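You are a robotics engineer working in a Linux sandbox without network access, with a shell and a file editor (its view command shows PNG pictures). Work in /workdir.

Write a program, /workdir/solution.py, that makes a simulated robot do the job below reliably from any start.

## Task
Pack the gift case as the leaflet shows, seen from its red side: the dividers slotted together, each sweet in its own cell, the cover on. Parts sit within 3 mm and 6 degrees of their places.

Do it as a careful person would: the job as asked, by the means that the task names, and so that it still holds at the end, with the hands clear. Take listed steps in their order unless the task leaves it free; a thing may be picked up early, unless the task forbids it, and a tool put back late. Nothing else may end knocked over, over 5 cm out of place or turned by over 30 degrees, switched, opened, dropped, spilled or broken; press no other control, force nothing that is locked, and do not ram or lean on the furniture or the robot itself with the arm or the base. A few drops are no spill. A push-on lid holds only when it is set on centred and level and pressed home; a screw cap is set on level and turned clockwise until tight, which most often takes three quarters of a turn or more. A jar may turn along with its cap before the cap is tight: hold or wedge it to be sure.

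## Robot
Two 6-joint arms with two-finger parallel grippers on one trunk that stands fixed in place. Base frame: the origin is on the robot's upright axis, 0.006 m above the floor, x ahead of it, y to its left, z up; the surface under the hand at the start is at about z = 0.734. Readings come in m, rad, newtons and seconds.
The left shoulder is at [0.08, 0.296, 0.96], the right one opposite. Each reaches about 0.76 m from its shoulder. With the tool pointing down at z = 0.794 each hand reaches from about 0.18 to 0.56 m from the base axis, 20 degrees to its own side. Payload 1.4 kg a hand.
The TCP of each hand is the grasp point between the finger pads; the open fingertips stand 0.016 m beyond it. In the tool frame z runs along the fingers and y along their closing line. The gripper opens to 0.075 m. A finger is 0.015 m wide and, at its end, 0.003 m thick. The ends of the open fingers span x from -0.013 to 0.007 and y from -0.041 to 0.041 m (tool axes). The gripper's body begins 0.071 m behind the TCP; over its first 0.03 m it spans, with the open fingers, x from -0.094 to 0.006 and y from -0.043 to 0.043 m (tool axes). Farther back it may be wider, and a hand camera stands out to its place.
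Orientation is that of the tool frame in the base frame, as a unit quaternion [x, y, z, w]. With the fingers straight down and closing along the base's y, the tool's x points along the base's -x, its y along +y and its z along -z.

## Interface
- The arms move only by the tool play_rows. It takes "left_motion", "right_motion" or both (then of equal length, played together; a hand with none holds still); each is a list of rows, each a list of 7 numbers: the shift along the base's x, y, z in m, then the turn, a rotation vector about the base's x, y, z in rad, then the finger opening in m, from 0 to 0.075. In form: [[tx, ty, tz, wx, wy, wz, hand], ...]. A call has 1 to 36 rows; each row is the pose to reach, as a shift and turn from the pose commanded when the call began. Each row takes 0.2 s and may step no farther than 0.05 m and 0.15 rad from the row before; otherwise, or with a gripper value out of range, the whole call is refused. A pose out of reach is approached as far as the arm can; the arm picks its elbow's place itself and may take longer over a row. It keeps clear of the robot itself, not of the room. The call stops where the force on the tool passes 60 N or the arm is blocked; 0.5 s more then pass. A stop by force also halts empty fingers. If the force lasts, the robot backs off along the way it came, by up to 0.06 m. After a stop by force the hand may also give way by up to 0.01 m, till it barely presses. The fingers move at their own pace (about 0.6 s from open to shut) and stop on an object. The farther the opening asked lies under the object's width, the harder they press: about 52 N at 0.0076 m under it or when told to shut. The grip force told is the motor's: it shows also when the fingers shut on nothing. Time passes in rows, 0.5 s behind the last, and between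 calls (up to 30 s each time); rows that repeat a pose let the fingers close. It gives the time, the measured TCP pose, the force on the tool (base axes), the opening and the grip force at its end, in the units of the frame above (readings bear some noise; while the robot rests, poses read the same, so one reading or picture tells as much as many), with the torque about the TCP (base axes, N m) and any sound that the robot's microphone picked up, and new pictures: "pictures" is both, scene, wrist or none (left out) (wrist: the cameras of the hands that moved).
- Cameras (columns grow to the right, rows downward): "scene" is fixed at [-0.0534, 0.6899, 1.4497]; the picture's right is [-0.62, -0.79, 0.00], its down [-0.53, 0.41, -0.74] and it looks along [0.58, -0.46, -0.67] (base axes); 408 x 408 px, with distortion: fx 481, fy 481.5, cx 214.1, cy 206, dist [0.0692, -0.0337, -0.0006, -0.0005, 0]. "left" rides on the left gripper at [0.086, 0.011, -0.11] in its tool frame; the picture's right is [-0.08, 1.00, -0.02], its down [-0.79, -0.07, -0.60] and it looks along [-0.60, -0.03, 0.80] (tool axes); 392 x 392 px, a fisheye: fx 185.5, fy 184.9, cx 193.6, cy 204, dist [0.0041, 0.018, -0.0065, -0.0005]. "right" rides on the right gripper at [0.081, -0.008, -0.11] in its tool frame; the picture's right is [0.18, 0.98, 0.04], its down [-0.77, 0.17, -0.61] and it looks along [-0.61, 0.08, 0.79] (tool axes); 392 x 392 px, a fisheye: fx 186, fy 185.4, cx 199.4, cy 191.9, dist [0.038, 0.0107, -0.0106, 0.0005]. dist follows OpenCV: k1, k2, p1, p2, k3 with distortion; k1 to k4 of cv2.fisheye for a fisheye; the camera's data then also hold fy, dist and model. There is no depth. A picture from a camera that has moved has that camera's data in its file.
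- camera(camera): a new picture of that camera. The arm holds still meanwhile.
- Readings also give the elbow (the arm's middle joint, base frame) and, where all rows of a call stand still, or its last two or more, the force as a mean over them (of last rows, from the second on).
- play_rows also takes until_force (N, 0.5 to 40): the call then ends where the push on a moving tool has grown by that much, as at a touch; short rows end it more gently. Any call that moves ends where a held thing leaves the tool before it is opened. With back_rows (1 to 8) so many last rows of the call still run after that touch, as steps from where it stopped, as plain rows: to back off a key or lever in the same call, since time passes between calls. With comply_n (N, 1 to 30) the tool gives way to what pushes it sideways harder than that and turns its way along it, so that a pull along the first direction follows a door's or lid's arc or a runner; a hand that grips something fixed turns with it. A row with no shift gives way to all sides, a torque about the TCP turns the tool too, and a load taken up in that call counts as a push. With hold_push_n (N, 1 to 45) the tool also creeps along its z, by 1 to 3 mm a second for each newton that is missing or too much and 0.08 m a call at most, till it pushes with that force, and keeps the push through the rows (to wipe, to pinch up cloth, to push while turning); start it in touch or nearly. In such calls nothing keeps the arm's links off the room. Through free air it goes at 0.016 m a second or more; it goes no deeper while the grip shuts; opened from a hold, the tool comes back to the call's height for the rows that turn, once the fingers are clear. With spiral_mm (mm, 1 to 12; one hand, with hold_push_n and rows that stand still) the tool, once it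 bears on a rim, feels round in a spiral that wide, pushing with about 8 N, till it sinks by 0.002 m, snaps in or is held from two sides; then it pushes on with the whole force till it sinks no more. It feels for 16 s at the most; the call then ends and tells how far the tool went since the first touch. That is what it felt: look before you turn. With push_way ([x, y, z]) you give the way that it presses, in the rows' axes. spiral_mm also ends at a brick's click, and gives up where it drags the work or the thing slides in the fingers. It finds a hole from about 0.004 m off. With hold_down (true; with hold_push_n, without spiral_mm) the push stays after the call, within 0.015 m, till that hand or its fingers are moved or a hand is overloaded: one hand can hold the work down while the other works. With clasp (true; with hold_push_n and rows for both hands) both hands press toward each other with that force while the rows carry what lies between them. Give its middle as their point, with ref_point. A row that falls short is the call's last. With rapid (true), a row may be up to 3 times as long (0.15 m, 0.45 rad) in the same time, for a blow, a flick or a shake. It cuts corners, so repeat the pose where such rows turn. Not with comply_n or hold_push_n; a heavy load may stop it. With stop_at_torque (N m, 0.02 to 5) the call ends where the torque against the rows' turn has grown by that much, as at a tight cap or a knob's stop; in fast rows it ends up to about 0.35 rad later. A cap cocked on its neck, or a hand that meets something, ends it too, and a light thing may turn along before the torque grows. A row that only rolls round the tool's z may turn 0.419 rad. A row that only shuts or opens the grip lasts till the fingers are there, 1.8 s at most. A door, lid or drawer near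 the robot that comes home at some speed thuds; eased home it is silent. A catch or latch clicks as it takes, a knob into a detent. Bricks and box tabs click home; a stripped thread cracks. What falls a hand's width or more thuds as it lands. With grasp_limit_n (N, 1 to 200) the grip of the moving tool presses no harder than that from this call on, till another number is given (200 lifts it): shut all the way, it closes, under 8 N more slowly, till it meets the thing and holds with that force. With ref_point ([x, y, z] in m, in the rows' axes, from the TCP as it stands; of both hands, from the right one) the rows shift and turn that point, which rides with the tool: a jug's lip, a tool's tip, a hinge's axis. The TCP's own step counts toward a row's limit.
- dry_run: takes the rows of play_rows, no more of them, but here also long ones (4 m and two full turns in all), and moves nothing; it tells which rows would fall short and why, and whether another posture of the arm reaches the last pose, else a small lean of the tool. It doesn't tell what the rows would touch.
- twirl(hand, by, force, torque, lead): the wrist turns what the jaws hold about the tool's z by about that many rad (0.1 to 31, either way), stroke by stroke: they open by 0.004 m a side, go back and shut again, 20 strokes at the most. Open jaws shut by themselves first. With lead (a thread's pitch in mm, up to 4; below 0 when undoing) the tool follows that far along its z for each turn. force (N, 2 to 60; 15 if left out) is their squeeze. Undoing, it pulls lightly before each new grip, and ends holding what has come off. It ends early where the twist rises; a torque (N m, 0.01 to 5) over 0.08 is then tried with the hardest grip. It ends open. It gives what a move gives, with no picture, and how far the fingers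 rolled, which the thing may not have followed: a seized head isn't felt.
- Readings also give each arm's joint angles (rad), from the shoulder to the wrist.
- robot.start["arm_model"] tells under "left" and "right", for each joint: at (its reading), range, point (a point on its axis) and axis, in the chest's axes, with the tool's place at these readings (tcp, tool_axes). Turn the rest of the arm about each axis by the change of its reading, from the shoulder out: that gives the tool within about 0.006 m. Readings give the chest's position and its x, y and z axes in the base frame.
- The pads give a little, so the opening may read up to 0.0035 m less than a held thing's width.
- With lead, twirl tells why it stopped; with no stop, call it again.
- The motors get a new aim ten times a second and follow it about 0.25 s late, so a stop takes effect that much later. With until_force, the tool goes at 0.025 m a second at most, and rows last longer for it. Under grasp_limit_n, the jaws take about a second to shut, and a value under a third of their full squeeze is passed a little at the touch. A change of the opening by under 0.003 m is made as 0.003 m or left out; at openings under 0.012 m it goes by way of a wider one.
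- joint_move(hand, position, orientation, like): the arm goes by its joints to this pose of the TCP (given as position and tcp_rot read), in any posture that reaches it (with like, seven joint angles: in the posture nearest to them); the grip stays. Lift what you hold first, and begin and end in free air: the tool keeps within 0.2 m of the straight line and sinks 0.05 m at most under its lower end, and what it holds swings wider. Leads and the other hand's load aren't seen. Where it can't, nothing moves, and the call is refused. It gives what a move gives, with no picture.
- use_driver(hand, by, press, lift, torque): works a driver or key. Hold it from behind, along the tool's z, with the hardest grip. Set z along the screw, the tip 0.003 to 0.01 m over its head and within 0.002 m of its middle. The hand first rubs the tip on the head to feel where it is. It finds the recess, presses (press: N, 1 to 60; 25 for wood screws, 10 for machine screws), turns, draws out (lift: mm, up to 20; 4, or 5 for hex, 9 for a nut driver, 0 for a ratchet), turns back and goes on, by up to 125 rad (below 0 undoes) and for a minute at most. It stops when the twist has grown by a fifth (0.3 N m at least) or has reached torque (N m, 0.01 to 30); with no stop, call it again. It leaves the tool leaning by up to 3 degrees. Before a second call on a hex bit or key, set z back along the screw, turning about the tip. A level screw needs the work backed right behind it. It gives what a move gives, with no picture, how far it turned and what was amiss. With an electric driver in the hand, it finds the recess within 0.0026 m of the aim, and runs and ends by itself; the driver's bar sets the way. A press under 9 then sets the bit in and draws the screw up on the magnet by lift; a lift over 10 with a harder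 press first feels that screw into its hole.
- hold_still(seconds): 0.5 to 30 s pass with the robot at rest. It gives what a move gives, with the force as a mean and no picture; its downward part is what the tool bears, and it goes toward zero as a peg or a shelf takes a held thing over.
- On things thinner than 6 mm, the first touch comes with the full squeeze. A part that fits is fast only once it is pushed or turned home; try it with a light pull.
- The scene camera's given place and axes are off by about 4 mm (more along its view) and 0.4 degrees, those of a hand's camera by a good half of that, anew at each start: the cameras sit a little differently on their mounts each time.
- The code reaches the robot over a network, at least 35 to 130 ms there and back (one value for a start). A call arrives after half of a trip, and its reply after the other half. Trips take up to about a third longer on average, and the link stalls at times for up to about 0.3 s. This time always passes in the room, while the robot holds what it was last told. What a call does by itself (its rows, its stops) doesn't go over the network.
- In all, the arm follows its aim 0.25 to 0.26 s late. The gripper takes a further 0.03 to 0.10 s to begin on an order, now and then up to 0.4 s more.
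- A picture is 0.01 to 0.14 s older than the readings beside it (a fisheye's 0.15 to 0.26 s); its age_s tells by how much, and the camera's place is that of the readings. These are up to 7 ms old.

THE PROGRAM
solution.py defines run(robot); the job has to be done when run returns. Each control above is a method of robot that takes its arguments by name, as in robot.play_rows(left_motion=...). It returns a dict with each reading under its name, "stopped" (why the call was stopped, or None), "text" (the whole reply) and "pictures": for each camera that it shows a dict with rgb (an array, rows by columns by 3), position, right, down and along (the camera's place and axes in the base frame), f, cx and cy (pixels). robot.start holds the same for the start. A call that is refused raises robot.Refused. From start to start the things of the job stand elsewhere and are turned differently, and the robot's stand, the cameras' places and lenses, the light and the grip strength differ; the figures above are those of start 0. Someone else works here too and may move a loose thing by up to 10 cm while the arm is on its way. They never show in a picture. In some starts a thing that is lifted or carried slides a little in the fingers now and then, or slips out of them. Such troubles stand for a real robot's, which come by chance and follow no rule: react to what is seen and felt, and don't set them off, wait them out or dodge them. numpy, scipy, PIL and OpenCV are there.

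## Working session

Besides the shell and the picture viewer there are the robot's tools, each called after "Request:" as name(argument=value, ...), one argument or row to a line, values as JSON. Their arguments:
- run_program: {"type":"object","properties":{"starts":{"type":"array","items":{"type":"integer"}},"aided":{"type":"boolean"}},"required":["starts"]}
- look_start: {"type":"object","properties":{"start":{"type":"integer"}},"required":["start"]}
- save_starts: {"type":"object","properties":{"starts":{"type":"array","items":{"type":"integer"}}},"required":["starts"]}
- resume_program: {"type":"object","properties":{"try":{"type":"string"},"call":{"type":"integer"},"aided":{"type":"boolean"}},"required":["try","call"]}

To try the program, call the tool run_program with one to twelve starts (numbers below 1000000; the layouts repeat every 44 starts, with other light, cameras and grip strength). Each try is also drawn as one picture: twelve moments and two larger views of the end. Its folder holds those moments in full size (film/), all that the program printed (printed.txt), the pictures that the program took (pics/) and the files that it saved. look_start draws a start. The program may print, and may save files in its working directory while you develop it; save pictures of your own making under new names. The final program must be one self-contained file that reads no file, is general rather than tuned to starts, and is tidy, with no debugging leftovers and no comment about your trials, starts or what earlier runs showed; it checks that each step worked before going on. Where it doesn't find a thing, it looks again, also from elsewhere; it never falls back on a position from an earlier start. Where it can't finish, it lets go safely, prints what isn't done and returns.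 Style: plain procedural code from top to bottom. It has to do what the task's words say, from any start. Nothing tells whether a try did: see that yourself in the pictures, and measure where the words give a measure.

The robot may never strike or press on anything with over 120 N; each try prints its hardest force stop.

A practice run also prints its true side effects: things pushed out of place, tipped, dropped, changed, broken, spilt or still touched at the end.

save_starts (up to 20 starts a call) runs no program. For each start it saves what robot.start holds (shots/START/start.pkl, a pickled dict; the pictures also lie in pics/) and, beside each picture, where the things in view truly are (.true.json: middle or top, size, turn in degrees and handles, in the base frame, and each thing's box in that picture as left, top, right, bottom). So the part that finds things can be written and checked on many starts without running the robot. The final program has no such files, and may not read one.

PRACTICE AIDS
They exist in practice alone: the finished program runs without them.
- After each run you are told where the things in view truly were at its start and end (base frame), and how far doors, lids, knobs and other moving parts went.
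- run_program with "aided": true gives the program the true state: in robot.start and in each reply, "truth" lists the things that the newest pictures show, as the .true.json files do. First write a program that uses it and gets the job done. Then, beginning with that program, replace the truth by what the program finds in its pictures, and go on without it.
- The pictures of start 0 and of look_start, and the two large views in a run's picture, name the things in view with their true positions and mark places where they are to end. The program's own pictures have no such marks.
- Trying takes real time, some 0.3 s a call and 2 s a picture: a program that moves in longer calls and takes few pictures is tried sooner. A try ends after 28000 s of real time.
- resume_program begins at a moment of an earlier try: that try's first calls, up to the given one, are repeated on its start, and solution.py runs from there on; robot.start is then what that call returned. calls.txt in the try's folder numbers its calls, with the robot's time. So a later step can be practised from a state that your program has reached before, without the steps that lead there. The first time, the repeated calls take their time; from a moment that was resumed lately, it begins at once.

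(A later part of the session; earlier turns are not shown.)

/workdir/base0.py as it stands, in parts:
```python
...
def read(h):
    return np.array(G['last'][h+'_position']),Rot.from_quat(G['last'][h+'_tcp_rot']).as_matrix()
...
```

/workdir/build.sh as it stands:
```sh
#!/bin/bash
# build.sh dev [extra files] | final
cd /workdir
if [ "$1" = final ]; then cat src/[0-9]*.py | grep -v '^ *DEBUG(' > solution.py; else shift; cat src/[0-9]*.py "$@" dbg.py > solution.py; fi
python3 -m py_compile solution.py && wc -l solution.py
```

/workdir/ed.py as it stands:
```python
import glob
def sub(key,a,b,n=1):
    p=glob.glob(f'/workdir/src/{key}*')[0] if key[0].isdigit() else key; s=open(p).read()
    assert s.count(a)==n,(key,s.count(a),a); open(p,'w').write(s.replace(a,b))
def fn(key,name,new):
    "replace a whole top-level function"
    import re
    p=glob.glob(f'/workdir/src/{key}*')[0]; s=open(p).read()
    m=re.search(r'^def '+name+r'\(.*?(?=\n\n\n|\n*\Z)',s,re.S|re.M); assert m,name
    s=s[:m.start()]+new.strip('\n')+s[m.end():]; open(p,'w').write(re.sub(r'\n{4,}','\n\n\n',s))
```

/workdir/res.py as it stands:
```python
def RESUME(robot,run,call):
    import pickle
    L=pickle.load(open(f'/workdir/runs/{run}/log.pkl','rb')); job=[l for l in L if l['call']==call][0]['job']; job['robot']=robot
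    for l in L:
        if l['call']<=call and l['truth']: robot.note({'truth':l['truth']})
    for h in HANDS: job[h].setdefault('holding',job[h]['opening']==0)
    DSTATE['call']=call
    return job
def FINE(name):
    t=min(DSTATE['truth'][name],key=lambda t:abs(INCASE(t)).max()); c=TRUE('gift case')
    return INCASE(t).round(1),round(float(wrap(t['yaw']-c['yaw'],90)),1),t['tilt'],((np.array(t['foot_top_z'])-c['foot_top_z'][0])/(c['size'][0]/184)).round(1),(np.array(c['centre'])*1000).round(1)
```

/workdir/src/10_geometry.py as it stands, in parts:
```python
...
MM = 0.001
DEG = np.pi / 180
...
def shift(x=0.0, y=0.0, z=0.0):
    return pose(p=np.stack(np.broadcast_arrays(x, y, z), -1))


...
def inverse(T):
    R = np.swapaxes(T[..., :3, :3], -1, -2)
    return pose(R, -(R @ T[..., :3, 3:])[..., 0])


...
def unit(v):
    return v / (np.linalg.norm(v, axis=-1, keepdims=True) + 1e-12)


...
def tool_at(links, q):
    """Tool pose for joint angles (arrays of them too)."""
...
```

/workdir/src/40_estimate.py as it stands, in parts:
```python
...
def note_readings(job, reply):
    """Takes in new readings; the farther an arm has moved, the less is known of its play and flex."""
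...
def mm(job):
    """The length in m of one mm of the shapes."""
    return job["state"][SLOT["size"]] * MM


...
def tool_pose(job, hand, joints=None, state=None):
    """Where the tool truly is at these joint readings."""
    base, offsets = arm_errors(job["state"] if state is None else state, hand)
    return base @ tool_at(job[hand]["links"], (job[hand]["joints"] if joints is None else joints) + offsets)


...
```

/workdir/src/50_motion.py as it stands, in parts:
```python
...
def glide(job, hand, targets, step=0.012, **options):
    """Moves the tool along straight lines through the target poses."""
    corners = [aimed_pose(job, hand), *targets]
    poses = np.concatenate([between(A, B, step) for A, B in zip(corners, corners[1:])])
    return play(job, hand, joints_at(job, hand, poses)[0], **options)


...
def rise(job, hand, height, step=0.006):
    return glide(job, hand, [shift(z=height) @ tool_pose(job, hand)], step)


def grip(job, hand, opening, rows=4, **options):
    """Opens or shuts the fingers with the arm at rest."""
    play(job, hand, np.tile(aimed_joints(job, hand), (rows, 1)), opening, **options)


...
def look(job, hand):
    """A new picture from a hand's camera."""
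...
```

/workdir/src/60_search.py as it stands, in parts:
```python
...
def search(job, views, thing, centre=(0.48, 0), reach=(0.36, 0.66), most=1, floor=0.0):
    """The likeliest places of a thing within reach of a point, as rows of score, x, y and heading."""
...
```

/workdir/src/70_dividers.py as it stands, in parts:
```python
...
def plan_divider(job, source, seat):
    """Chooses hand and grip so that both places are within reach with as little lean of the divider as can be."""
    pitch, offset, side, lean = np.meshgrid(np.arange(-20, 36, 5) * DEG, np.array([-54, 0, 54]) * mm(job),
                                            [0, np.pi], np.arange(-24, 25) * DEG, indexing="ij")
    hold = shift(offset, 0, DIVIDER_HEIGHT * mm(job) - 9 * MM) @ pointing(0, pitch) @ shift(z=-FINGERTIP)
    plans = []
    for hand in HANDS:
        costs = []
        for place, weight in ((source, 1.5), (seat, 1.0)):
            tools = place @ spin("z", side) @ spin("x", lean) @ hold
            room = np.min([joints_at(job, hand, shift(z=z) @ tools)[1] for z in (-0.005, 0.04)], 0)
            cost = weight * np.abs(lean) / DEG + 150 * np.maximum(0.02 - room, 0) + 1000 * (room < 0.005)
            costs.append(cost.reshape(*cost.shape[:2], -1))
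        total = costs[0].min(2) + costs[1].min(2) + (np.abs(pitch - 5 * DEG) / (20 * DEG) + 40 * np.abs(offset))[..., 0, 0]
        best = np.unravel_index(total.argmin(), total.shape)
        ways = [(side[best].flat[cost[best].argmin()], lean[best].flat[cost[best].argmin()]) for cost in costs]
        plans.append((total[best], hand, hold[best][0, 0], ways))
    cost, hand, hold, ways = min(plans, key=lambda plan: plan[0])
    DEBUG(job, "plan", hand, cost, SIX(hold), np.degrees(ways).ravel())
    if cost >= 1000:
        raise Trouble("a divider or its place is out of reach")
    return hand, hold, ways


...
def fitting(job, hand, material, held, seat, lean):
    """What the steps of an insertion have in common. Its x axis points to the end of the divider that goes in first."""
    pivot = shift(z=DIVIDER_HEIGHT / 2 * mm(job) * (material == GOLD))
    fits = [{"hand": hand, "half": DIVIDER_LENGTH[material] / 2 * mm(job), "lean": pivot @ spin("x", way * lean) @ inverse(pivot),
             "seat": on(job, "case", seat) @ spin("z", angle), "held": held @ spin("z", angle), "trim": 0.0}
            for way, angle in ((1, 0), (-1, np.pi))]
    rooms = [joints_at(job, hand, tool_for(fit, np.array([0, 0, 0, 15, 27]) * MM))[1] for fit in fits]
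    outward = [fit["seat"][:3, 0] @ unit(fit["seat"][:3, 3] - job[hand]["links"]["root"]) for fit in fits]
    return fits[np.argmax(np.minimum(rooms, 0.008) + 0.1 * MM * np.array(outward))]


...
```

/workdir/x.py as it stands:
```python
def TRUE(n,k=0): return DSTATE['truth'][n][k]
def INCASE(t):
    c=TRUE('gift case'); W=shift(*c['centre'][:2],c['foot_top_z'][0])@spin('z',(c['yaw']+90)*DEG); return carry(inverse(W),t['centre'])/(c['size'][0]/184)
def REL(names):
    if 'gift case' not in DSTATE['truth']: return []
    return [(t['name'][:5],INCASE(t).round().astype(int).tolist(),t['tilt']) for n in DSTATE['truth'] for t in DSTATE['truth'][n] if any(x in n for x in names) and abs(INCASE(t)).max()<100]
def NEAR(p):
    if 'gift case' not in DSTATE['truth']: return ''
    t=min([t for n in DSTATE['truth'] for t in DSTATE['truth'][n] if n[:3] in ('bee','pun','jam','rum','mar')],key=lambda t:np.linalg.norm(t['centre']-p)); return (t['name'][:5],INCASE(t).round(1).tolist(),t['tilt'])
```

Request:
resume_program(
  try="042_start5",
  call=99,
  aided=true,
)

```text
start 5: the program ran to its end; ended at 247 s after 9 calls; force stops 0; side effects: sweet long is still touched; picture: runs/043_start5/film.png
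truly, at the start (base frame, m): green divider middle [0.351, -0.169, 0.754], turned -113.0 degrees; gold divider middle [0.41, -0.194, 0.754], turned -113.0 degrees; green divider middle [0.381, -0.182, 0.754], turned -113.0 degrees; gold divider middle [0.44, -0.207, 0.754], turned -113.0 degrees; beehive sweet middle [0.411, 0.386, 0.757], turned 44.0 degrees; punch cake middle [0.486, 0.425, 0.755], turned 127.0 degrees; jam biscuit middle [0.605, 0.299, 0.753], turned -156.0 degrees; rum ball middle [0.6, 0.366, 0.756], turned 120.0 degrees; marzipan dome middle [0.538, 0.275, 0.756], turned -136.0 degrees; punch cake middle [0.44, 0.338, 0.755], turned 105.0 degrees; jam biscuit middle [0.488, 0.265, 0.753], turned 69.0 degrees; rum ball middle [0.576, 0.422, 0.756], turned -93.0 degrees; beehive sweet middle [0.543, 0.35, 0.757], turned 80.0 degrees; clear cover middle [0.634, -0.242, 0.762], turned -88.0 degrees; divider rack middle [0.396, -0.188, 0.744], turned -113.0 degrees; gift case middle [0.535, 0.072, 0.752], turned -86.0 degrees
truly, at the end (base frame, m): green divider middle [0.565, 0.073, 0.753], turned -86.0 degrees; gold divider middle [0.411, -0.194, 0.754], turned -113.0 degrees; green divider middle [0.51, 0.068, 0.759], turned -87.0 degrees; gold divider middle [0.44, -0.207, 0.754], turned -113.0 degrees; beehive sweet middle [0.411, 0.386, 0.757], turned 44.0 degrees; punch cake middle [0.486, 0.425, 0.755], turned 127.0 degrees; jam biscuit middle [0.605, 0.299, 0.753], turned -156.0 degrees; rum ball middle [0.6, 0.366, 0.756], turned 120.0 degrees; marzipan dome middle [0.538, 0.275, 0.756], turned -136.0 degrees; punch cake middle [0.44, 0.338, 0.755], turned 105.0 degrees; jam biscuit middle [0.488, 0.265, 0.753], turned 69.0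 degrees; rum ball middle [0.576, 0.422, 0.756], turned -93.0 degrees; beehive sweet middle [0.543, 0.35, 0.757], turned 80.0 degrees; clear cover middle [0.634, -0.242, 0.762], turned -88.0 degrees; gift case middle [0.535, 0.071, 0.752], turned -86.0 degrees; divider rack middle [0.396, -0.188, 0.744], turned -113.0 degrees
[('green', [28, 0, 15], 0), ('green', [-29, 0, 16], 0)]
0.013 [509.88  59.   765.76] [('green', [28, 0, 15], 0), ('green', [-26, 0, 16], 3)]
0.02 [509.83  58.96 765.76] [('green', [28, 0, 15], 0), ('green', [-24, 0, 16], 3)]
0.03 [509.83  58.96 765.76] [('green', [28, 0, 15], 0), ('green', [-22, 0, 17], 3)]
[('green', [28, 0, 15], 0), ('green', [-23, -1, 21], 3)]
```

```bash
cd /workdir && cut -c1-220 runs/043_start5/dbg.txt; ls runs/043_start5/pics runs/043_start5/film | head -40; python3 - <<'EOF'
import cv2,glob,numpy as np
fs=sorted(glob.glob('runs/043_start5/pics/*right.png'))
ims=[cv2.resize(cv2.imread(f)[60:220,120:280],None,fx=2.5,fy=2.5,interpolation=cv2.INTER_CUBIC) for f in fs][-5:]
ims=[np.clip((i/255.)**0.6*255,0,255).astype(np.uint8) for i in ims]
cv2.imwrite('v/a.png',np.hstack(ims))
EOF
```

```text
[91]   mv r grip<run [509.9  59.  765.8] lag [ -0.1  -1.6 -36.3] [   0   17  111 -131    8   -8] F [-0.3, -0.6, 0.0] w 0.0125 0.1 
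[93]   mv r grip<run [509.8  59.  765.8] lag [ -0.1  -1.7 -36.3] [   0   16  111 -132    8   -9] F [0.0, 0.6, 1.0] w 0.0198 0 
[95]   mv r grip<run [509.8  59.  765.8] lag [ -0.1  -1.7 -36.3] [   0   16  111 -132    8   -9] F [-0.1, -0.3, 0.4] w 0.0296 0 
[97]   mv r glide<rise [508.7  57.1 770.3] lag [ -1.2  -1.3 -45.4] [   2   35  109 -136    6  -10] F [2.1, 1.8, 0.1] w 0.0296 0.2 
[98] cpu 0.3533
runs/043_start5/film:
00_0s.png
01_19s.png
02_33s.png
03_53s.png
04_84s.png
05_99s.png
06_117s.png
07_130s.png
08_159s.png
09_189s.png
10_213s.png
11_247s.png

runs/043_start5/pics:
128_right.json
128_right.png
131_right.json
131_right.png
133_right.json
133_right.png
135_right.json
135_right.png
137_right.json
137_right.png
```

View /workdir/v/a.png

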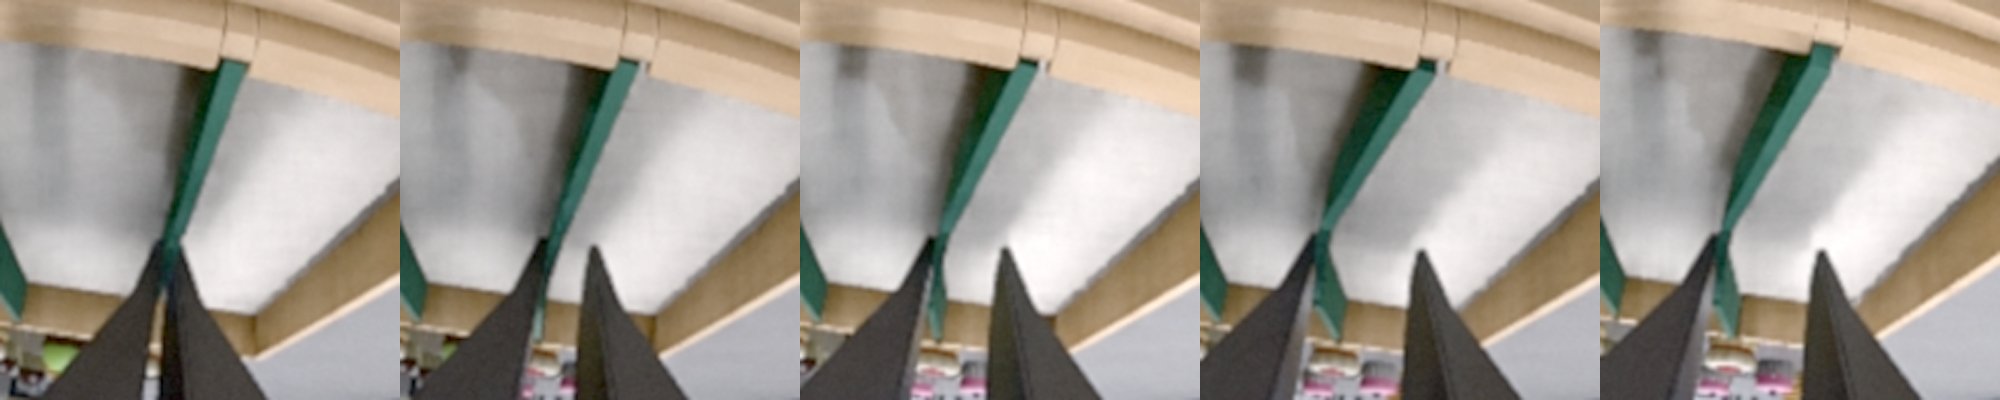

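```bash
cd /workdir && cat > x2.py <<'EOF'
def run(robot):
    job = RESUME(robot, '042_start5', 89)
    hand = 'right'
    job[hand]['holding'] = False
    note_readings(job, robot.start)
    job[hand]['aim'] = tool_at(job[hand]['links'], job[hand]['joints'])
    grip(job, hand, 0.013)
    look(job, hand); print(REL(['green']))
    T = tool_pose(job, hand)
    for x in (0.005, -0.005, 0):
        glide(job, hand, [T @ shift(x=x)], 0.003)
        look(job, hand); print(x, tool_pose(job, hand)[:3, 3] * 1000, REL(['green']))
    rise(job, hand, 0.05)
    look(job, hand); print(REL(['green']))
EOF
./build.sh dev x.py res.py x2.py; cat > last5.py <<'EOF'
import cv2,glob,sys,numpy as np
fs=sorted(glob.glob(sorted(glob.glob('runs/*'))[-1]+'/pics/*t.png'))
ims=[cv2.resize(cv2.imread(f)[60:220,120:280],None,fx=1.8,fy=1.8,interpolation=cv2.INTER_CUBIC) for f in fs][-int(sys.argv[1]):]
ims=[np.clip((i/255.)**0.6*255,0,255).astype(np.uint8) for i in ims]
cv2.imwrite('v/a.png',np.hstack(ims))
EOF
```

```text
1825 solution.py
```

Request:
resume_program(
  try="042_start5",
  call=99,
  aided=true,
)

```text
start 5: the program ran to its end; ended at 248 s after 10 calls; force stops 0; side effects: sweet long is still touched; picture: runs/044_start5/film.png
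truly, at the start (base frame, m): green divider middle [0.351, -0.169, 0.754], turned -113.0 degrees; gold divider middle [0.41, -0.194, 0.754], turned -113.0 degrees; green divider middle [0.381, -0.182, 0.754], turned -113.0 degrees; gold divider middle [0.44, -0.207, 0.754], turned -113.0 degrees; beehive sweet middle [0.411, 0.386, 0.757], turned 44.0 degrees; punch cake middle [0.486, 0.425, 0.755], turned 127.0 degrees; jam biscuit middle [0.605, 0.299, 0.753], turned -156.0 degrees; rum ball middle [0.6, 0.366, 0.756], turned 120.0 degrees; marzipan dome middle [0.538, 0.275, 0.756], turned -136.0 degrees; punch cake middle [0.44, 0.338, 0.755], turned 105.0 degrees; jam biscuit middle [0.488, 0.265, 0.753], turned 69.0 degrees; rum ball middle [0.576, 0.422, 0.756], turned -93.0 degrees; beehive sweet middle [0.543, 0.35, 0.757], turned 80.0 degrees; clear cover middle [0.634, -0.242, 0.762], turned -88.0 degrees; divider rack middle [0.396, -0.188, 0.744], turned -113.0 degrees; gift case middle [0.535, 0.072, 0.752], turned -86.0 degrees
truly, at the end (base frame, m): green divider middle [0.565, 0.073, 0.753], turned -86.0 degrees; gold divider middle [0.411, -0.194, 0.754], turned -113.0 degrees; green divider middle [0.506, 0.068, 0.793], turned -88.0 degrees; gold divider middle [0.44, -0.207, 0.754], turned -113.0 degrees; beehive sweet middle [0.411, 0.386, 0.757], turned 44.0 degrees; punch cake middle [0.486, 0.425, 0.755], turned 127.0 degrees; jam biscuit middle [0.605, 0.299, 0.753], turned -156.0 degrees; rum ball middle [0.6, 0.366, 0.756], turned 120.0 degrees; marzipan dome middle [0.538, 0.275, 0.756], turned -136.0 degrees; punch cake middle [0.44, 0.338, 0.755], turned 105.0 degrees; jam biscuit middle [0.488, 0.265, 0.753], turned 69.0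 degrees; rum ball middle [0.576, 0.422, 0.756], turned -93.0 degrees; beehive sweet middle [0.543, 0.35, 0.757], turned 80.0 degrees; clear cover middle [0.634, -0.242, 0.762], turned -88.0 degrees; gift case middle [0.535, 0.071, 0.752], turned -86.0 degrees; divider rack middle [0.396, -0.188, 0.744], turned -113.0 degrees
[('green', [28, 0, 15], 0), ('green', [-26, 0, 16], 3)]
0.005 [510.12  59.45 764.81] [('green', [28, 0, 15], 0), ('green', [-26, 0, 15], 3)]
-0.005 [509.77  59.79 766.65] [('green', [28, 0, 15], 0), ('green', [-26, 0, 17], 3)]
0 [510.1   60.17 765.27] [('green', [28, 0, 15], 0), ('green', [-26, 0, 15], 3)]
[('green', [28, 0, 15], 0), ('green', [-27, -1, 52], 5)]
```

```bash
cd /workdir && cat > x2.py <<'EOF'
def run(robot):
    job = RESUME(robot, '042_start5', 89)
    hand = 'right'
    job[hand]['holding'] = False
    note_readings(job, robot.start)
    job[hand]['aim'] = tool_at(job[hand]['links'], job[hand]['joints'])
    grip(job, hand, 0.013)
    T = tool_pose(job, hand)
    along = unit(T[:3, 0] * [1, 1, 0])
    for x in (0.01, 0.016, 0.024, 0):
        glide(job, hand, [shift(*(along * x)) @ T], 0.003)
        look(job, hand); print(x, tool_pose(job, hand)[:3, 3] * 1000, REL(['green']))
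    rise(job, hand, 0.05)
    look(job, hand); print(REL(['green']))
EOF
./build.sh dev x.py res.py x2.py; cat t20.py; python3 t20.py runs/036* runs/042* runs/03[0-5]* 2>&1 | cut -c1-200 | head -60
```

```text
1825 solution.py
import re,sys
for d in sys.argv[1:]:
    print(d[5:]); row=None; step=''
    for l in open(d+'/dbg.txt'):
        if 'STEP' in l: step=l; n=0
        if 'green' not in step: continue
        if '] plan' in l: plan=l.split()[2][0]+' '+' '.join(re.findall(r'-?[\d.]+',l.split('[',2)[2])[k][:4] for k in (0,4,9))
        if l.endswith('] try\n'): row=[l.split()[0],plan]; n+=1
        elif row and '] now' in l: row.append(','.join(str(round(float(x))) for x in l.rsplit('[',1)[1].strip(']\n').split()))
        elif row and '] result' in l:
            if n<3: print('  ',*row[:2],*row[3:],l.split()[2],re.findall(r'\[[-\d, ]+\]',l)[1:])
            row=None
036_start0
   [47] l -8. 150. 0. -4,-1,-1,10,25 3,1,2,12,24 6,-2,-1,16,21 10,-1,1,19,27 -5,1,2,22,34 -4,1,1,10,27 5,0,2,12,26 5,0,1,13,20 4,1,2,11,25 True ['[31, -1, 31]']
   [84] l -8. 150. 0. 10,-3,0,15,26 -5,2,2,24,36 -6,1,1,9,27 5,1,2,12,26 7,1,1,17,24 5,-1,0,12,25 6,-2,-1,16,24 5,-2,-1,13,27 5,0,1,6,14 True ['[29, 0, 26]']
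   [139] l -9.1 145. 0. -6,0,0,11,26 4,-2,0,14,26 5,-1,0,10,15 True ['[29, 1, 15]', '[-27, 0, 29]']
036_start2
   [50] r 58.3 -160 14. -4,2,1,22,30 8,1,2,20,26 -6,-1,-2,24,35 -6,0,1,15,27 2,0,2,17,27 4,1,1,17,20 2,0,2,16,24 4,0,0,17,20 2,1,3,17,26 4,1,1,17,20 False ['[28, 0, 36]']
   [74] r 58.3 -160 14. -3,-1,0,12,21 8,0,0,20,25 -7,0,0,22,35 -4,1,0,16,27 5,1,1,20,29 5,0,0,20,21 5,-1,-1,20,29 6,0,0,20,21 4,1,2,21,30 6,0,-1,20,21 False ['[26, -5, 38]']
   [189] r 58.0 -160 1. -5,0,1,11,26 2,-1,0,12,25 5,0,1,6,9 True ['[29, 0, 15]', '[-28, 0, 26]']
036_start20
   [45] r -2.7 170. 0. -6,0,0,10,26 1,1,1,10,23 4,2,0,13,19 1,-1,0,9,21 4,-1,-2,8,14 True ['[29, 1, 28]']
   [84] r -1.3 175. 0. -6,1,1,10,26 2,0,0,11,23 3,1,0,12,19 2,2,2,11,23 2,2,1,13,19 3,0,0,10,22 3,0,-1,13,18 False ['[29, 0, 15]', '[-26, 0, 33]']
   [102] r -1.3 175. 0. -5,0,0,8,24 2,1,1,10,22 2,2,1,12,18 2,2,2,10,23 2,2,1,7,12 True ['[29, 0, 15]', '[-28, 0, 28]']
036_start25
   [48] l -1.3 175. 0. -5,-1,-1,11,26 3,-1,-1,12,25 3,0,0,9,13 True ['[28, -1, 26]']
   [83] l -2.7 170. 0. -5,0,0,12,27 0,-1,-1,12,26 0,1,1,13,20 2,1,1,12,25 2,1,1,14,20 2,-1,0,12,25 3,1,2,13,20 False ['[29, 1, 15]', '[-25, -1, 34]']
   [102] l -2.7 170. 0. -5,0,0,12,27 -1,-1,-1,12,27 0,-1,0,12,19 1,0,0,12,25 3,1,1,13,20 2,1,1,12,25 1,2,1,13,19 False ['[29, 1, 15]', '[-25, -1, 34]']
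036_start34
   [46] r 5.47 -160 0. -5,0,0,14,29 2,1,0,11,25 2,1,1,7,14 True ['[27, 0, 27]']
   [82] r -1.3 175. 0. -6,1,1,13,28 1,1,1,14,27 1,1,0,9,15 True ['[29, 1, 15]', '[-28, 0, 29]']
036_start36
   [48] l -61. 145. 12. -3,2,2,14,22 3,1,1,16,23 5,1,1,15,14 True ['[27, 1, 31]']
   [88] l -61. 145. 0. -5,0,0,12,27 3,-2,-1,13,25 2,-2,0,8,14 True ['[27, 1, 16]', '[-29, 0, 28]']
036_start7
   [47] l -9.1 145. 5. -5,0,0,15,28 3,0,-1,14,26 4,0,-1,13,14 True ['[28, 0, 30]']
   [87] l -9.1 145. 0. -4,-1,-1,13,29 5,-2,0,15,27 5,-3,-1,12,17 True ['[28, 0, 15]', '[-28, 0, 31]']
036_start9
   [46] r 2.78 -170 0. -5,1,1,14,29 2,-1,0,14,27 3,2,0,8,14 True ['[28, 0, 27]']
   [81] r -1.3 175. 0. -4,0,0,12,27 1,0,0,12,25 3,1,0,12,16 True ['[28, 0, 15]', '[-28, 0, 31]']
042_start0
   [48] l -8. 150. 0. -5,-2,-1,11,26 5,-1,1,13,26 4,1,1,9,13 True ['[29, 0, 26]']
   [79] l -9.1 145. 0. -6,-1,0,10,26 4,-1,0,12,25 5,1,2,11,15 True ['[29, 1, 15]', '[-27, 0, 30]']
042_start18
   [50] r 55.1 -160 8. -4,0,1,14,25 2,0,1,16,24 4,1,2,16,18 2,0,1,14,21 5,1,1,12,11 True ['[27, -1, 29]']
   [87] r 5.47 -160 0. -5,0,0,12,26 1,-2,-1,12,26 3,-2,-1,6,12 True ['[28, -1, 15]', '[-30, -2, 27]']
042_start2
   [46] r 58.2 -160 14. -6,-1,0,17,26 3,0,1,17,24 5,2,2,21,18 5,-2,-1,21,26 7,-1,-1,21,18 5,-2,-1,21,27 8,-1,-1,21,19 False ['[25, -7, 36]']
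   [65] r 58.2 -160 14. -4,0,0,17,25 3,1,2,17,23 5,0,0,18,19 3,0,1,16,22 5,0,0,18,19 3,0,2,16,22 4,1,1,19,19 False ['[27, 0, 37]']
   [117] r 58.0 -160 1. -5,-2,-2,8,23 2,0,1,11,25 5,0,0,5,8 True ['[29, 0, 15]', '[-28, 0, 26]']
042_start34
   [46] r 5.47 -160 0. -5,0,0,14,28 2,-1,-1,16,29 4,0,-1,15,21 2,-1,-1,14,27 4,1,0,8,14 True ['[28, 0, 27]']
   [78] r -1.3 175. 0. -6,1,1,13,28 3,1,1,13,25 4,1,0,15,21 3,-1,-1,10,22 5,2,0,10,15 True ['[28, 0, 15]', '[-28, 0, 29]']
042_start37
   [48] r 61.0 -160 1. -6,1,0,14,29 2,-1,0,12,25 5,0,0,7,9 True ['[28, 0, 24]']
   [77] r -8. 150. 0. -5,1,0,13,28 3,2,1,13,26 4,2,0,16,21 3,-2,-2,14,25 4,1,-1,9,13 True ['[29, 1, 15]', '[-28, 0, 27]']
042_start40
   [51] r 5.47 -160 0. -6,0,1,13,28 2,1,1,11,23 4,-1,-2,17,22 2,-1,0,13,24 2,0,-1,8,14 True ['[28, 1, 26]']
   [83] r -4.1 165. 0. -5,0,0,12,27 2,1,1,12,25 4,2,1,13,19 True ['[29, 0, 16]', '[-28, 0, 34]']
042_start42
   [50] r 5.47 -160 0. -5,0,-1,13,29 2,0,-1,15,28 3,0,-1,12,17 True ['[28, 1, 29]']
   [83] r -2.7 170. 0. -5,-1,-1,12,27 3,-2,-1,12,25 4,1,0,10,15 True ['[27, -1, 15]', '[-28, 1, 28]']
042_start5
   [50] l -9.1 145. 0. -5,1,1,13,28 4,0,1,14,26 4,0,0,16,22 3,-1,0,11,24 5,-1,-1,16,22 4,-1,-1,14,25 3,1,2,10,15 True ['[29, -1, 28]']
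   [89] r -9.1 145. 0. -5,-1,-1,13,27 -1,0,0,14,28 4,-2,-2,8,12 True ['[28, 0, 15]', '[-30, -1, 26]']
030_start0
Traceback (most recent call last):
  File "/workdir/t20.py", line 4, in <module>
    for l in open(d+'/dbg.txt'):
             ~~~~^^^^^^^^^^^^^^
FileNotFoundError: [Errno 2] No such file or directory: 'runs/030_start0/dbg.txt'
```

Request:
resume_program(
  try="042_start5",
  call=99,
  aided=true,
)

```text
start 5: the program ran to its end; ended at 252 s after 11 calls; force stops 0; side effects: none; picture: runs/045_start5/film.png
truly, at the start (base frame, m): green divider middle [0.351, -0.169, 0.754], turned -113.0 degrees; gold divider middle [0.41, -0.194, 0.754], turned -113.0 degrees; green divider middle [0.381, -0.182, 0.754], turned -113.0 degrees; gold divider middle [0.44, -0.207, 0.754], turned -113.0 degrees; beehive sweet middle [0.411, 0.386, 0.757], turned 44.0 degrees; punch cake middle [0.486, 0.425, 0.755], turned 127.0 degrees; jam biscuit middle [0.605, 0.299, 0.753], turned -156.0 degrees; rum ball middle [0.6, 0.366, 0.756], turned 120.0 degrees; marzipan dome middle [0.538, 0.275, 0.756], turned -136.0 degrees; punch cake middle [0.44, 0.338, 0.755], turned 105.0 degrees; jam biscuit middle [0.488, 0.265, 0.753], turned 69.0 degrees; rum ball middle [0.576, 0.422, 0.756], turned -93.0 degrees; beehive sweet middle [0.543, 0.35, 0.757], turned 80.0 degrees; clear cover middle [0.634, -0.242, 0.762], turned -88.0 degrees; divider rack middle [0.396, -0.188, 0.744], turned -113.0 degrees; gift case middle [0.535, 0.072, 0.752], turned -86.0 degrees
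truly, at the end (base frame, m): green divider middle [0.565, 0.073, 0.753], turned -86.0 degrees; gold divider middle [0.411, -0.194, 0.754], turned -113.0 degrees; green divider middle [0.505, 0.068, 0.753], turned -86.0 degrees; gold divider middle [0.44, -0.207, 0.754], turned -113.0 degrees; beehive sweet middle [0.411, 0.386, 0.757], turned 44.0 degrees; punch cake middle [0.486, 0.425, 0.755], turned 127.0 degrees; jam biscuit middle [0.605, 0.299, 0.753], turned -156.0 degrees; rum ball middle [0.6, 0.366, 0.756], turned 120.0 degrees; marzipan dome middle [0.538, 0.275, 0.756], turned -136.0 degrees; punch cake middle [0.44, 0.338, 0.755], turned 105.0 degrees; jam biscuit middle [0.488, 0.265, 0.753], turned 69.0 degrees; rum ball middle [0.576, 0.422, 0.756], turned -93.0 degrees; beehive sweet middle [0.543, 0.35, 0.757], turned 80.0 degrees; clear cover middle [0.634, -0.242, 0.762], turned -88.0 degrees; gift case middle [0.535, 0.071, 0.752], turned -86.0 degrees; divider rack middle [0.396, -0.188, 0.744], turned -113.0 degrees
0.01 [509.57  57.3  764.76] [('green', [28, 0, 15], 0), ('green', [-26, -1, 15], 3)]
0.016 [508.74  56.67 764.51] [('green', [28, 0, 15], 0), ('green', [-27, -1, 15], 3)]
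0.024 [507.29  55.56 765.47] [('green', [28, 0, 15], 0), ('green', [-28, -1, 17], 3)]
0 [511.26  58.17 766.61] [('green', [28, 0, 15], 0), ('green', [-25, -1, 17], 3)]
[('green', [28, 0, 15], 0), ('green', [-28, -1, 15], 0)]
```

```bash
cd /workdir && cat > t29.py <<'EOF'
import re,sys,glob,os,collections
S=collections.defaultdict(list)
for d in sorted(sum([glob.glob('runs/'+p+'*') for p in sys.argv[1:]],[])):
    if not os.path.exists(d+'/dbg.txt'): continue
    step=''; key=None
    for l in open(d+'/dbg.txt'):
        if 'STEP' in l: step=l.split()[2]; key=None
        if step not in('green','gold'): continue
        if '] plan' in l:
            v=[float(x) for x in re.findall(r'-?[\d.]+',l.split('[',2)[2])]; plan=(step,'end' if abs(v[0])>35 else 'mid','lean' if abs(v[9])>4 else 'up'); key=None
        if l.endswith('] try\n') and key is None: key=plan; c0=int(l.split(']')[0][1:])
        if 'slacken<insert' in l and key: S[key].append(int(l.split(']')[0][1:])-c0)
for k in sorted(S): print(k,len(S[k]),sorted(S[k]))
EOF
python3 t29.py 02 03 04
```

```text
('gold', 'end', 'up') 2 [10, 11]
('gold', 'mid', 'up') 12 [7, 8, 9, 9, 9, 9, 10, 10, 10, 11, 11, 13]
('green', 'end', 'lean') 2 [11, 47]
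('green', 'end', 'up') 2 [7, 9]
('green', 'mid', 'up') 12 [9, 10, 10, 10, 10, 10, 10, 10, 12, 12, 13, 17]
```

```bash
cd /workdir && sed -i "s/if 'slacken<insert' in l and key: S\[key\].append(int(l.split('\]')\[0\]\[1:\])-c0)/if ('slacken<insert' in l or 'let_go' in l) and key: S[key].append(int(l.split(']')[0][1:])-c0); key=None/" t29.py; python3 t29.py 01 02 03 04; ls runs/*/dbg.txt | wc -l
```

```text
('gold', 'end', 'lean') 1 [7]
('gold', 'end', 'up') 16 [7, 7, 7, 8, 8, 8, 8, 9, 10, 10, 10, 11, 12, 13, 13, 15]
('gold', 'mid', 'up') 59 [6, 6, 6, 6, 6, 6, 6, 7, 7, 7, 7, 7, 7, 7, 7, 7, 7, 7, 7, 7, 7, 8, 8, 8, 8, 8, 8, 8, 8, 8, 8, 8, 8, 8, 8, 9, 9, 9, 9, 9, 9, 9, 9, 9, 9, 9, 10, 10, 10, 10, 10, 10, 10, 11, 11, 11, 11, 11, 13]
('green', 'end', 'lean') 9 [9, 11, 11, 12, 18, 22, 28, 47, 110]
('green', 'end', 'up') 11 [7, 8, 9, 9, 9, 9, 9, 10, 10, 11, 54]
('green', 'mid', 'lean') 6 [7, 8, 11, 14, 14, 26]
('green', 'mid', 'up') 67 [7, 7, 7, 7, 8, 8, 8, 8, 8, 8, 8, 8, 8, 8, 8, 9, 9, 9, 9, 9, 9, 9, 9, 9, 9, 9, 9, 9, 9, 9, 10, 10, 10, 10, 10, 10, 10, 10, 10, 10, 10, 10, 10, 11, 11, 12, 12, 12, 12, 12, 12, 13, 13, 14, 15, 16, 17, 21, 33, 40, 40, 58, 64, 116, 126, 128, 131]
78
```

```bash
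cd /workdir && python3 - <<'EOF'
from ed import *
sub('70','np.array([-54, 0, 54]) * mm(job)','np.array([-54, 54]) * mm(job)')
sub('70','''    """Chooses hand and grip so that both places are within reach with as little lean of the divider as can be."""''','''    """Chooses hand and grip so that both places are within reach with as little lean of the divider as can be.

    The grip is near an end: the middle folds, and can catch on a finger.
    """''')
sub('70','''            costs.append(cost.reshape(*cost.shape[:2], -1))
        total = costs[0].min(2) + costs[1].min(2) + (np.abs(pitch - 5 * DEG) / (20 * DEG) + 40 * np.abs(offset))[..., 0, 0]
''','''            cost += 5 * np.linalg.norm(tools[..., :3, 3] - job[hand]["links"]["root"], axis=-1) * (place is seat)
            costs.append(cost.reshape(*cost.shape[:2], -1))
        total = costs[0].min(2) + costs[1].min(2) + np.abs(pitch[..., 0, 0] - 5 * DEG) / (20 * DEG)
''')
sub('70','''    outward = [fit["seat"][:3, 0] @ unit(fit["seat"][:3, 3] - job[hand]["links"]["root"]) for fit in fits]
    return fits[np.argmax(np.minimum(rooms, 0.008) + 0.1 * MM * np.array(outward))]''','''    gripped_behind = [inverse(fit["held"])[0, 3] < 0 for fit in fits]
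    return fits[np.argmax(np.minimum(rooms, 0.008) + 0.001 * np.array(gripped_behind))]''')
EOF
cat > t30.py <<'EOF'
# sweets: estimate vs truth at each in-cell check, and at the end
import re,sys,glob,ast,numpy as np,collections
np.set_printoptions(precision=1,suppress=True)
E=collections.defaultdict(list)
for d in sorted(sum([glob.glob('runs/'+p+'*') for p in sys.argv[2:]],[])):
    txt=open(d+'/dbg.txt').read(); last={}
    for m in re.finditer(r"\[(\d+)\] result \((\d), (\d)\) (\d+) \[(.*?)\] (\S+) \('(\w+).*?', (\[.*?\]), (\d+)\)",txt):
        c=(int(m[2]),int(m[3])); est=np.array(m[5].split(),float); tr=np.array(ast.literal_eval(m[8])); mid=np.array([(c[0]-1)*56.2,(1-c[1])*56.2])
        if float(m[6])<14: last[c]=(int(m[1]),m[7][:3],est[:2]-mid,tr[:2]-mid,mid); E[m[7][:3]].append(est[:2]-tr[:2])
    T=ast.literal_eval(re.search(r'END (.*)',txt)[1])
    for c,(call,n,e,t,mid) in sorted(last.items()):
        f=min([np.array(p[:2])-mid for k,p,_ in T if k[:3]==n],key=np.linalg.norm)
        if max(np.hypot(*f),np.hypot(*t))>float(sys.argv[1]): print(d[5:],call,c,n,'est',e,'true',t,'end',f)
for k,v in E.items(): v=np.array(v); print(k,len(v),'mean',v.mean(0),'std',v.std(0),'max %.1f'%np.hypot(*v.T).max())
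EOF
python3 t30.py 2.5 036 042
```

```text
036_start0 1062 (0, 0) jam est [-0.2  0.8] true [-0.8  1.3] end [-0.8  2.8]
036_start0 1104 (1, 0) rum est [-0.5 -1.5] true [-2.4  0.8] end [-1.   0.8]
036_start0 1114 (2, 2) jam est [ 0.9 -1.1] true [ 1.9 -1.4] end [ 1.8 -1.8]
036_start2 1100 (0, 0) jam est [ 0.8 -0.3] true [ 1.7 -0.1] end [ 6.2 -0.2]
036_start2 1210 (0, 2) bee est [ 0.8 -0.6] true [ 0.  -0.3] end [ 2.2 -1.8]
036_start2 1215 (1, 1) mar est [-1.1  1.1] true [-1.9  2.2] end [-2.  1.]
036_start2 1221 (2, 0) bee est [-1.3 -1.8] true [-2.2 -1.6] end [-2.2 -1.2]
036_start25 791 (2, 0) bee est [-0.9  0.9] true [-2.1  1.5] end [-2.2  0.8]
036_start34 1220 (0, 0) jam est [ 3.5 -2. ] true [ 3.7 -2.6] end [ 4.2 -3.2]
036_start36 746 (0, 2) bee est [-2.   0.2] true [-2.1  0.3] end [-2.8  0.2]
036_start7 699 (0, 1) rum est [0.2 0.4] true [-0.1  2. ] end [3.2 2. ]
036_start7 701 (0, 2) bee est [0.9 1.2] true [0.8 2.7] end [1.2 3.2]
036_start7 703 (1, 0) rum est [0.8 0.2] true [1.1 1.1] end [6.  0.8]
036_start7 705 (1, 1) mar est [-1.3  1.1] true [-1.8  2. ] end [0. 2.]
042_start0 636 (2, 0) bee est [-1.1  0.6] true [-1.8  1.2] end [-3.2  0.8]
042_start18 749 (2, 2) jam est [-2.2  0.6] true [-2.7  0.4] end [-3.2  1.2]
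042_start2 721 (0, 1) rum est [ 1.6 -0.6] true [ 1.9 -0.3] end [3.2 0. ]
042_start37 748 (0, 1) rum est [-1.3  0.8] true [-0.5  1.8] end [-1.8  2. ]
042_start37 759 (2, 0) bee est [0.4 0.4] true [-0.7  1.4] end [-1.2  2.8]
042_start42 637 (2, 2) jam est [-1.7 -0.9] true [-2.4 -1.4] end [-2.2 -1.8]
jam 82 mean [-0.1 -0.1] std [0.6 0.6] max 1.6
pun 72 mean [ 0.4 -0.2] std [0.7 0.5] max 2.6
bee 75 mean [ 0.7 -0.2] std [0.6 0.8] max 2.4
mar 35 mean [ 0.5 -0.2] std [0.5 0.6] max 2.2
rum 84 mean [ 0.1 -0.2] std [0.8 0.8] max 4.1
```

```bash
cd /workdir && sed -i "s/INCASE(t).round().astype(int).tolist(),t\['tilt'\]) for n/(INCASE(t).round(1) if names==[''] else INCASE(t).round().astype(int)).tolist(),t['tilt']) for n/" x.py && cat > t31.py <<'EOF'
import re,sys,glob,ast,numpy as np,collections
np.set_printoptions(precision=2,suppress=True,linewidth=200)
first=[];again=[];rep=[];mov=[];cov=[];fv=collections.defaultdict(list)
for d in sorted(sum([glob.glob('runs/'+p+'*') for p in sys.argv[1:]],[])):
    txt=open(d+'/dbg.txt').read(); last={}; planned=False
    for l in txt.split('\n'):
        if '] plan' in l: planned=True
        m=re.match(r"\[(\d+)\] result \((\d), (\d)\) (\d+) \[(.*?)\] (\S+) \('(\w+).*?', (\[.*?\]), (\d+)\)",l)
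        if not m: continue
        c=(int(m[2]),int(m[3])); est=np.array(m[5].split(),float)[:2]; tr=np.array(ast.literal_eval(m[8]))[:2]; off=float(m[6])
        if off<14 and c in last:
            if planned: (first if last[c][0]>14 else again).append(off); fv[m[7][:3]].append(off)
            else: rep.append(est-last[c][1]); mov.append(tr-last[c][2])
        last[c]=(off,est,tr,m[7][:3]); planned=False
    T=ast.literal_eval(re.search(r'END (.*)',txt)[1])
    for c,(o,e,t,n) in last.items():
        if o<14: cov.append(min([np.array(p[:2])-t for k,p,_ in T if k[:3]==n],key=np.linalg.norm))
for n,v in [('first',first),('again',again),*fv.items()]: print(n,len(v),np.percentile(v,[10,25,50,75,90,100]))
for n,v in (('est change',rep),('true change',mov),('cover change',cov)): v=np.array(v); print(n,len(v),v.mean(0),v.std(0),np.percentile(np.hypot(*v.T),[50,75,90,100]))
EOF
python3 t31.py 042; cat src/40_estimate.py; sed -n 1,60p src/65_survey.py
```

```text
first 63 [0.72 1.03 1.61 2.04 2.58 4.44]
again 37 [0.3  0.44 0.83 1.49 1.89 3.04]
jam 26 [0.64 0.79 1.16 1.79 2.09 3.22]
pun 19 [0.72 0.87 1.06 1.64 2.07 2.57]
bee 20 [0.39 0.68 1.56 2.06 2.69 4.44]
mar 10 [0.58 1.06 1.55 1.98 2.4  3.53]
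rum 25 [0.3  0.44 1.49 1.9  2.44 3.21]
est change 56 [ 0.  -0.2] [0.37 0.53] [0.38 0.61 1.03 2.8 ]
true change 56 [-0.15 -0.14] [0.49 0.51] [0.   1.   1.1  2.19]
cover change 63 [0.09 0.02] [0.74 0.78] [0.98 1.33 1.52 2.3 ]
# ---------------------------------------------------------------- one Kalman filter for the arms' errors and the things' places

# Each arm has 18 entries: the misplacement of its base, its joints' offsets, and their passing play and flex.
# Each thing has 4: x, y, height over the table and heading. "item" is the sweet or cover that is being worked on.
HANDS = ("left", "right")
SLOT = {"left": 0, "right": 18, "size": 36, "table": 37, "case": 38, "rack": 42, "item": 46}
BACKLASH = np.array([0.125, 0, 0, 0, 0.05, 0]) * DEG
SLACK = np.array([0.08, 0.08, 0.12, 0.2, 0.12, 0.12]) * DEG
WORKPLACE = shift(0.5, 0, 0.734)


def begin(robot):
    """The record of all that is known about the robot and the job."""
    start = robot.start
    arm_spread = np.r_[np.array([7, 7, 5]) * MM, np.array([0.4, 0.5, 0.3, 0.4, 0.5, 0.5, 2, 1.5, 3]) * DEG, SLACK]
    job = {"robot": robot, "state": np.zeros(50), "doubt": np.diag(np.r_[arm_spread, arm_spread, 0.05, 0.01, np.zeros(12)] ** 2)}
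    job["state"][[SLOT["size"], SLOT["table"]]] = 1, WORKPLACE[2, 3]
    for hand in HANDS:
        links, tool = arm_links(start, hand), read_pose(start, hand)
        job[hand] = {"links": links, "aim": tool, "synced": True, "joints": joints_for(links, tool)[0],
                     "opening": 0.075, "width": start[hand + "_grip_width"], "holding": False, "load": [],
                     "mount": inverse(tool) @ camera_pose(start["pictures"][hand])}
    return job


def read_pose(reply, hand):
    return pose(Rotation.from_quat(reply[hand + "_tcp_rot"]).as_matrix(), reply[hand + "_position"])


def note_readings(job, reply):
    """Takes in new readings; the farther an arm has moved, the less is known of its play and flex."""
    for hand in HANDS:
        arm, k = job[hand], SLOT[hand] + 12 + np.arange(6)
        joints = joints_for(arm["links"], read_pose(reply, hand))[0]
        moved = joints - arm["joints"]
        arm.update(joints=joints, width=reply[hand + "_grip_width"], squeeze=reply[hand + "_gripper_force"])
        kept = np.exp(-np.linalg.norm(moved) / 0.8 - np.abs(moved) / (0.3 * DEG) * (BACKLASH > 0))
        play = np.clip(job["state"][k] - moved, np.minimum(-BACKLASH, kept * job["state"][k]), np.maximum(BACKLASH, kept * job["state"][k]))
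        job["state"][k] = np.where(BACKLASH > 0, play, kept * job["state"][k])
        job["doubt"][k] *= kept[:, None]
        job["doubt"][:, k] *= kept
        job["doubt"][k, k] += (1 - kept ** 2) * SLACK ** 2


def suppose(job, thing, place, spread):
    """Forgets where a thing was, and starts anew from a rough place."""
    k = SLOT[thing] + np.arange(4)
    job["state"][k] = place
    job["doubt"][k] = job["doubt"][:, k] = 0
    job["doubt"][k, k] = np.square(spread)


def place_of(job, thing):
    return job["state"][SLOT[thing]:SLOT[thing] + 4].copy()


def mm(job):
    """The length in m of one mm of the shapes."""
    return job["state"][SLOT["size"]] * MM


def thing_pose(job, thing, state=None):
    state = job["state"] if state is None else state
    x, y, z, yaw = state.T[SLOT[thing]:SLOT[thing] + 4]
    return shift(x, y, z + state.T[SLOT["table"]]) @ spin("z", yaw)


def on(job, thing, T):
    """A pose given in a thing's own axes and mm, in the base frame."""
    return thing_pose(job, thing) @ pose(T[..., :3, :3], T[..., :3, 3] * mm(job))


def within(job, thing, T):
    """A pose given in the base frame, in a thing's own axes and mm."""
    T = inverse(thing_pose(job, thing)) @ T
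    return pose(T[:3, :3], T[:3, 3] / mm(job))


def arm_errors(state, hand):
    own = state[..., SLOT[hand]:SLOT[hand] + 18]
    return WORKPLACE @ from_six(own) @ inverse(WORKPLACE), own[..., 6:12] + own[..., 12:]


def tool_pose(job, hand, joints=None, state=None):
    """Where the tool truly is at these joint readings."""
    base, offsets = arm_errors(job["state"] if state is None else state, hand)
    return base @ tool_at(job[hand]["links"], (job[hand]["joints"] if joints is None else joints) + offsets)


def joints_at(job, hand, T):
    """The joint readings at which the tool truly has this pose, and the room left there."""
    links = job[hand]["links"]
    base, offsets = arm_errors(job["state"], hand)
    q, room = joints_for(links, inverse(base) @ T)
    q = q - offsets
    return q, np.minimum(room, 0.2 * np.minimum(q - links["low"], links["high"] - q).min(-1))


def eye_pose(job, view, state=None):
    return tool_pose(job, view["hand"], view["joints"], state) @ job[view["hand"]]["mount"]


def pixels(job, view, points):
    return project(view, carry(inverse(eye_pose(job, view)), points))


def locate(job, view, thing, model, least=0.35):
    """Fits a thing's model to the newest view and, if it is found there, corrects the estimates."""
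    states = job["state"] + 1e-5 * np.eye(len(job["state"]) + 1, len(job["state"]), -1)
    seen = inverse(eye_pose(job, view, states)) @ thing_pose(job, thing, states)
    seen[:, :3, 3] /= states[:, [SLOT["size"]]]
    H = to_six(inverse(seen[0]) @ seen[1:]).T / 1e-5
    doubt = H @ job["doubt"] @ H.T + depth_doubt(model, seen[0])
    stiffness, loose = (np.linalg.inv(doubt + np.linalg.inv(leeway(a * MM, b * DEG))) for a, b in ((0.25, 0.1), (1.2, 0.3)))
    fit = fit_pose(view, model, seen[0], loose)
    DEBUG(job, view, fit, seen[0], thing)
    found = fit["share"] >= least and (model["around"] != CLUTTER or shows_colour(view, model, fit["pose"]))
    if found:
        gain, left = job["doubt"] @ H.T @ stiffness, np.linalg.inv(stiffness + fit["information"])
        learnt = np.linalg.inv(stiffness) - left
        job["state"] += gain @ left @ (loose + fit["information"]) @ to_six(inverse(seen[0]) @ fit["pose"])
        job["doubt"] -= gain @ (learnt + learnt.T) / 2 @ gain.T
    return found


# ---------------------------------------------------------------- getting to know the scene

# Poses high over the table, from which the cameras take in all that the arms can reach: hand, x, y, yaw and pitch.
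LOOKOUTS = [("left", 0.42, 0.3, 0, 0), ("left", 0.45, 0.33, 0, 28), ("right", 0.44, -0.03, 10, 18),
            ("right", 0.42, -0.3, 0, 0), ("right", 0.45, -0.33, 0, 28), ("left", 0.44, 0.05, -10, 18)]


def look_round(job, turned=0.0):
    views = []
    for hand in HANDS:
        park(job, hand)
    for hand, x, y, yaw, pitch in LOOKOUTS:
        travel(job, hand, shift(x, y, 1.0) @ pointing(yaw * DEG + turned, pitch * DEG), opening=0.075)
        views.append(look(job, hand))
    return views


def look_at(job, hand, point, distance, swing=0.0, slant=16):
    make_way(job, hand)
    travel(job, hand, viewpoint(job, hand, point, distance, swing, slant))
    return look(job, hand)


def best_eye(job, hand, point):
    """This hand, unless it is too far away to look down on a point and the other one is clearly nearer."""
    away = {one: np.linalg.norm((point - job[one]["links"]["root"])[:2]) for one in HANDS}
    return min(HANDS, key=lambda one: max(away[one], 0.5) + 0.04 * (one != hand))


def calibrate_mount(job, hand, views):
    """Finds where the camera truly sits from the fingertips, which alone stay sharp in the mean of its pictures."""
    own, mount = [view for view in views if view["hand"] == hand], job[hand]["mount"]
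    mean = prepare(dict(own[0], rgb=np.mean([view["rgb"] for view in own], 0)))
    fingers = make_model(fingertip_solids(job[hand]["width"] / MM), 1.5, ANYTHING)
    fit = fit_pose(mean, fingers, inverse(mount), leeway(2.5 * MM, 0.15 * DEG, mount[:3, 3]))
    DEBUG(job, "mount", fit["share"], SIX(fit["pose"] @ mount))
    if fit["share"] > 0.4:
        job[hand]["mount"] = inverse(fit["pose"])


def rack_model(job):
    standing = [placed(divider_solids(material), slot_pose(slot)) for slot, material in job["racked"].items()]
    return make_model(sum(standing, rack_solids()))


def case_and_dividers(job):
    seated = [DIVIDER_SEATS[number] for number in job["packed"]]
    return sum((placed(divider_solids(material), seat) for material, seat in seated), case_solids())


def case_and_contents(job):
    feet = [within(job, "case", shift(*sweet["point"]))[:3, 3] for sweet in job["sweets"] if in_case(job, sweet["point"])]
    return case_and_dividers(job) + [(lathe([(19, 0), (19, 26)], 8) + foot, OTHER) for foot in feet]


def case_model(job):
    return make_model(case_and_contents(job))


def in_case(job, point):
```

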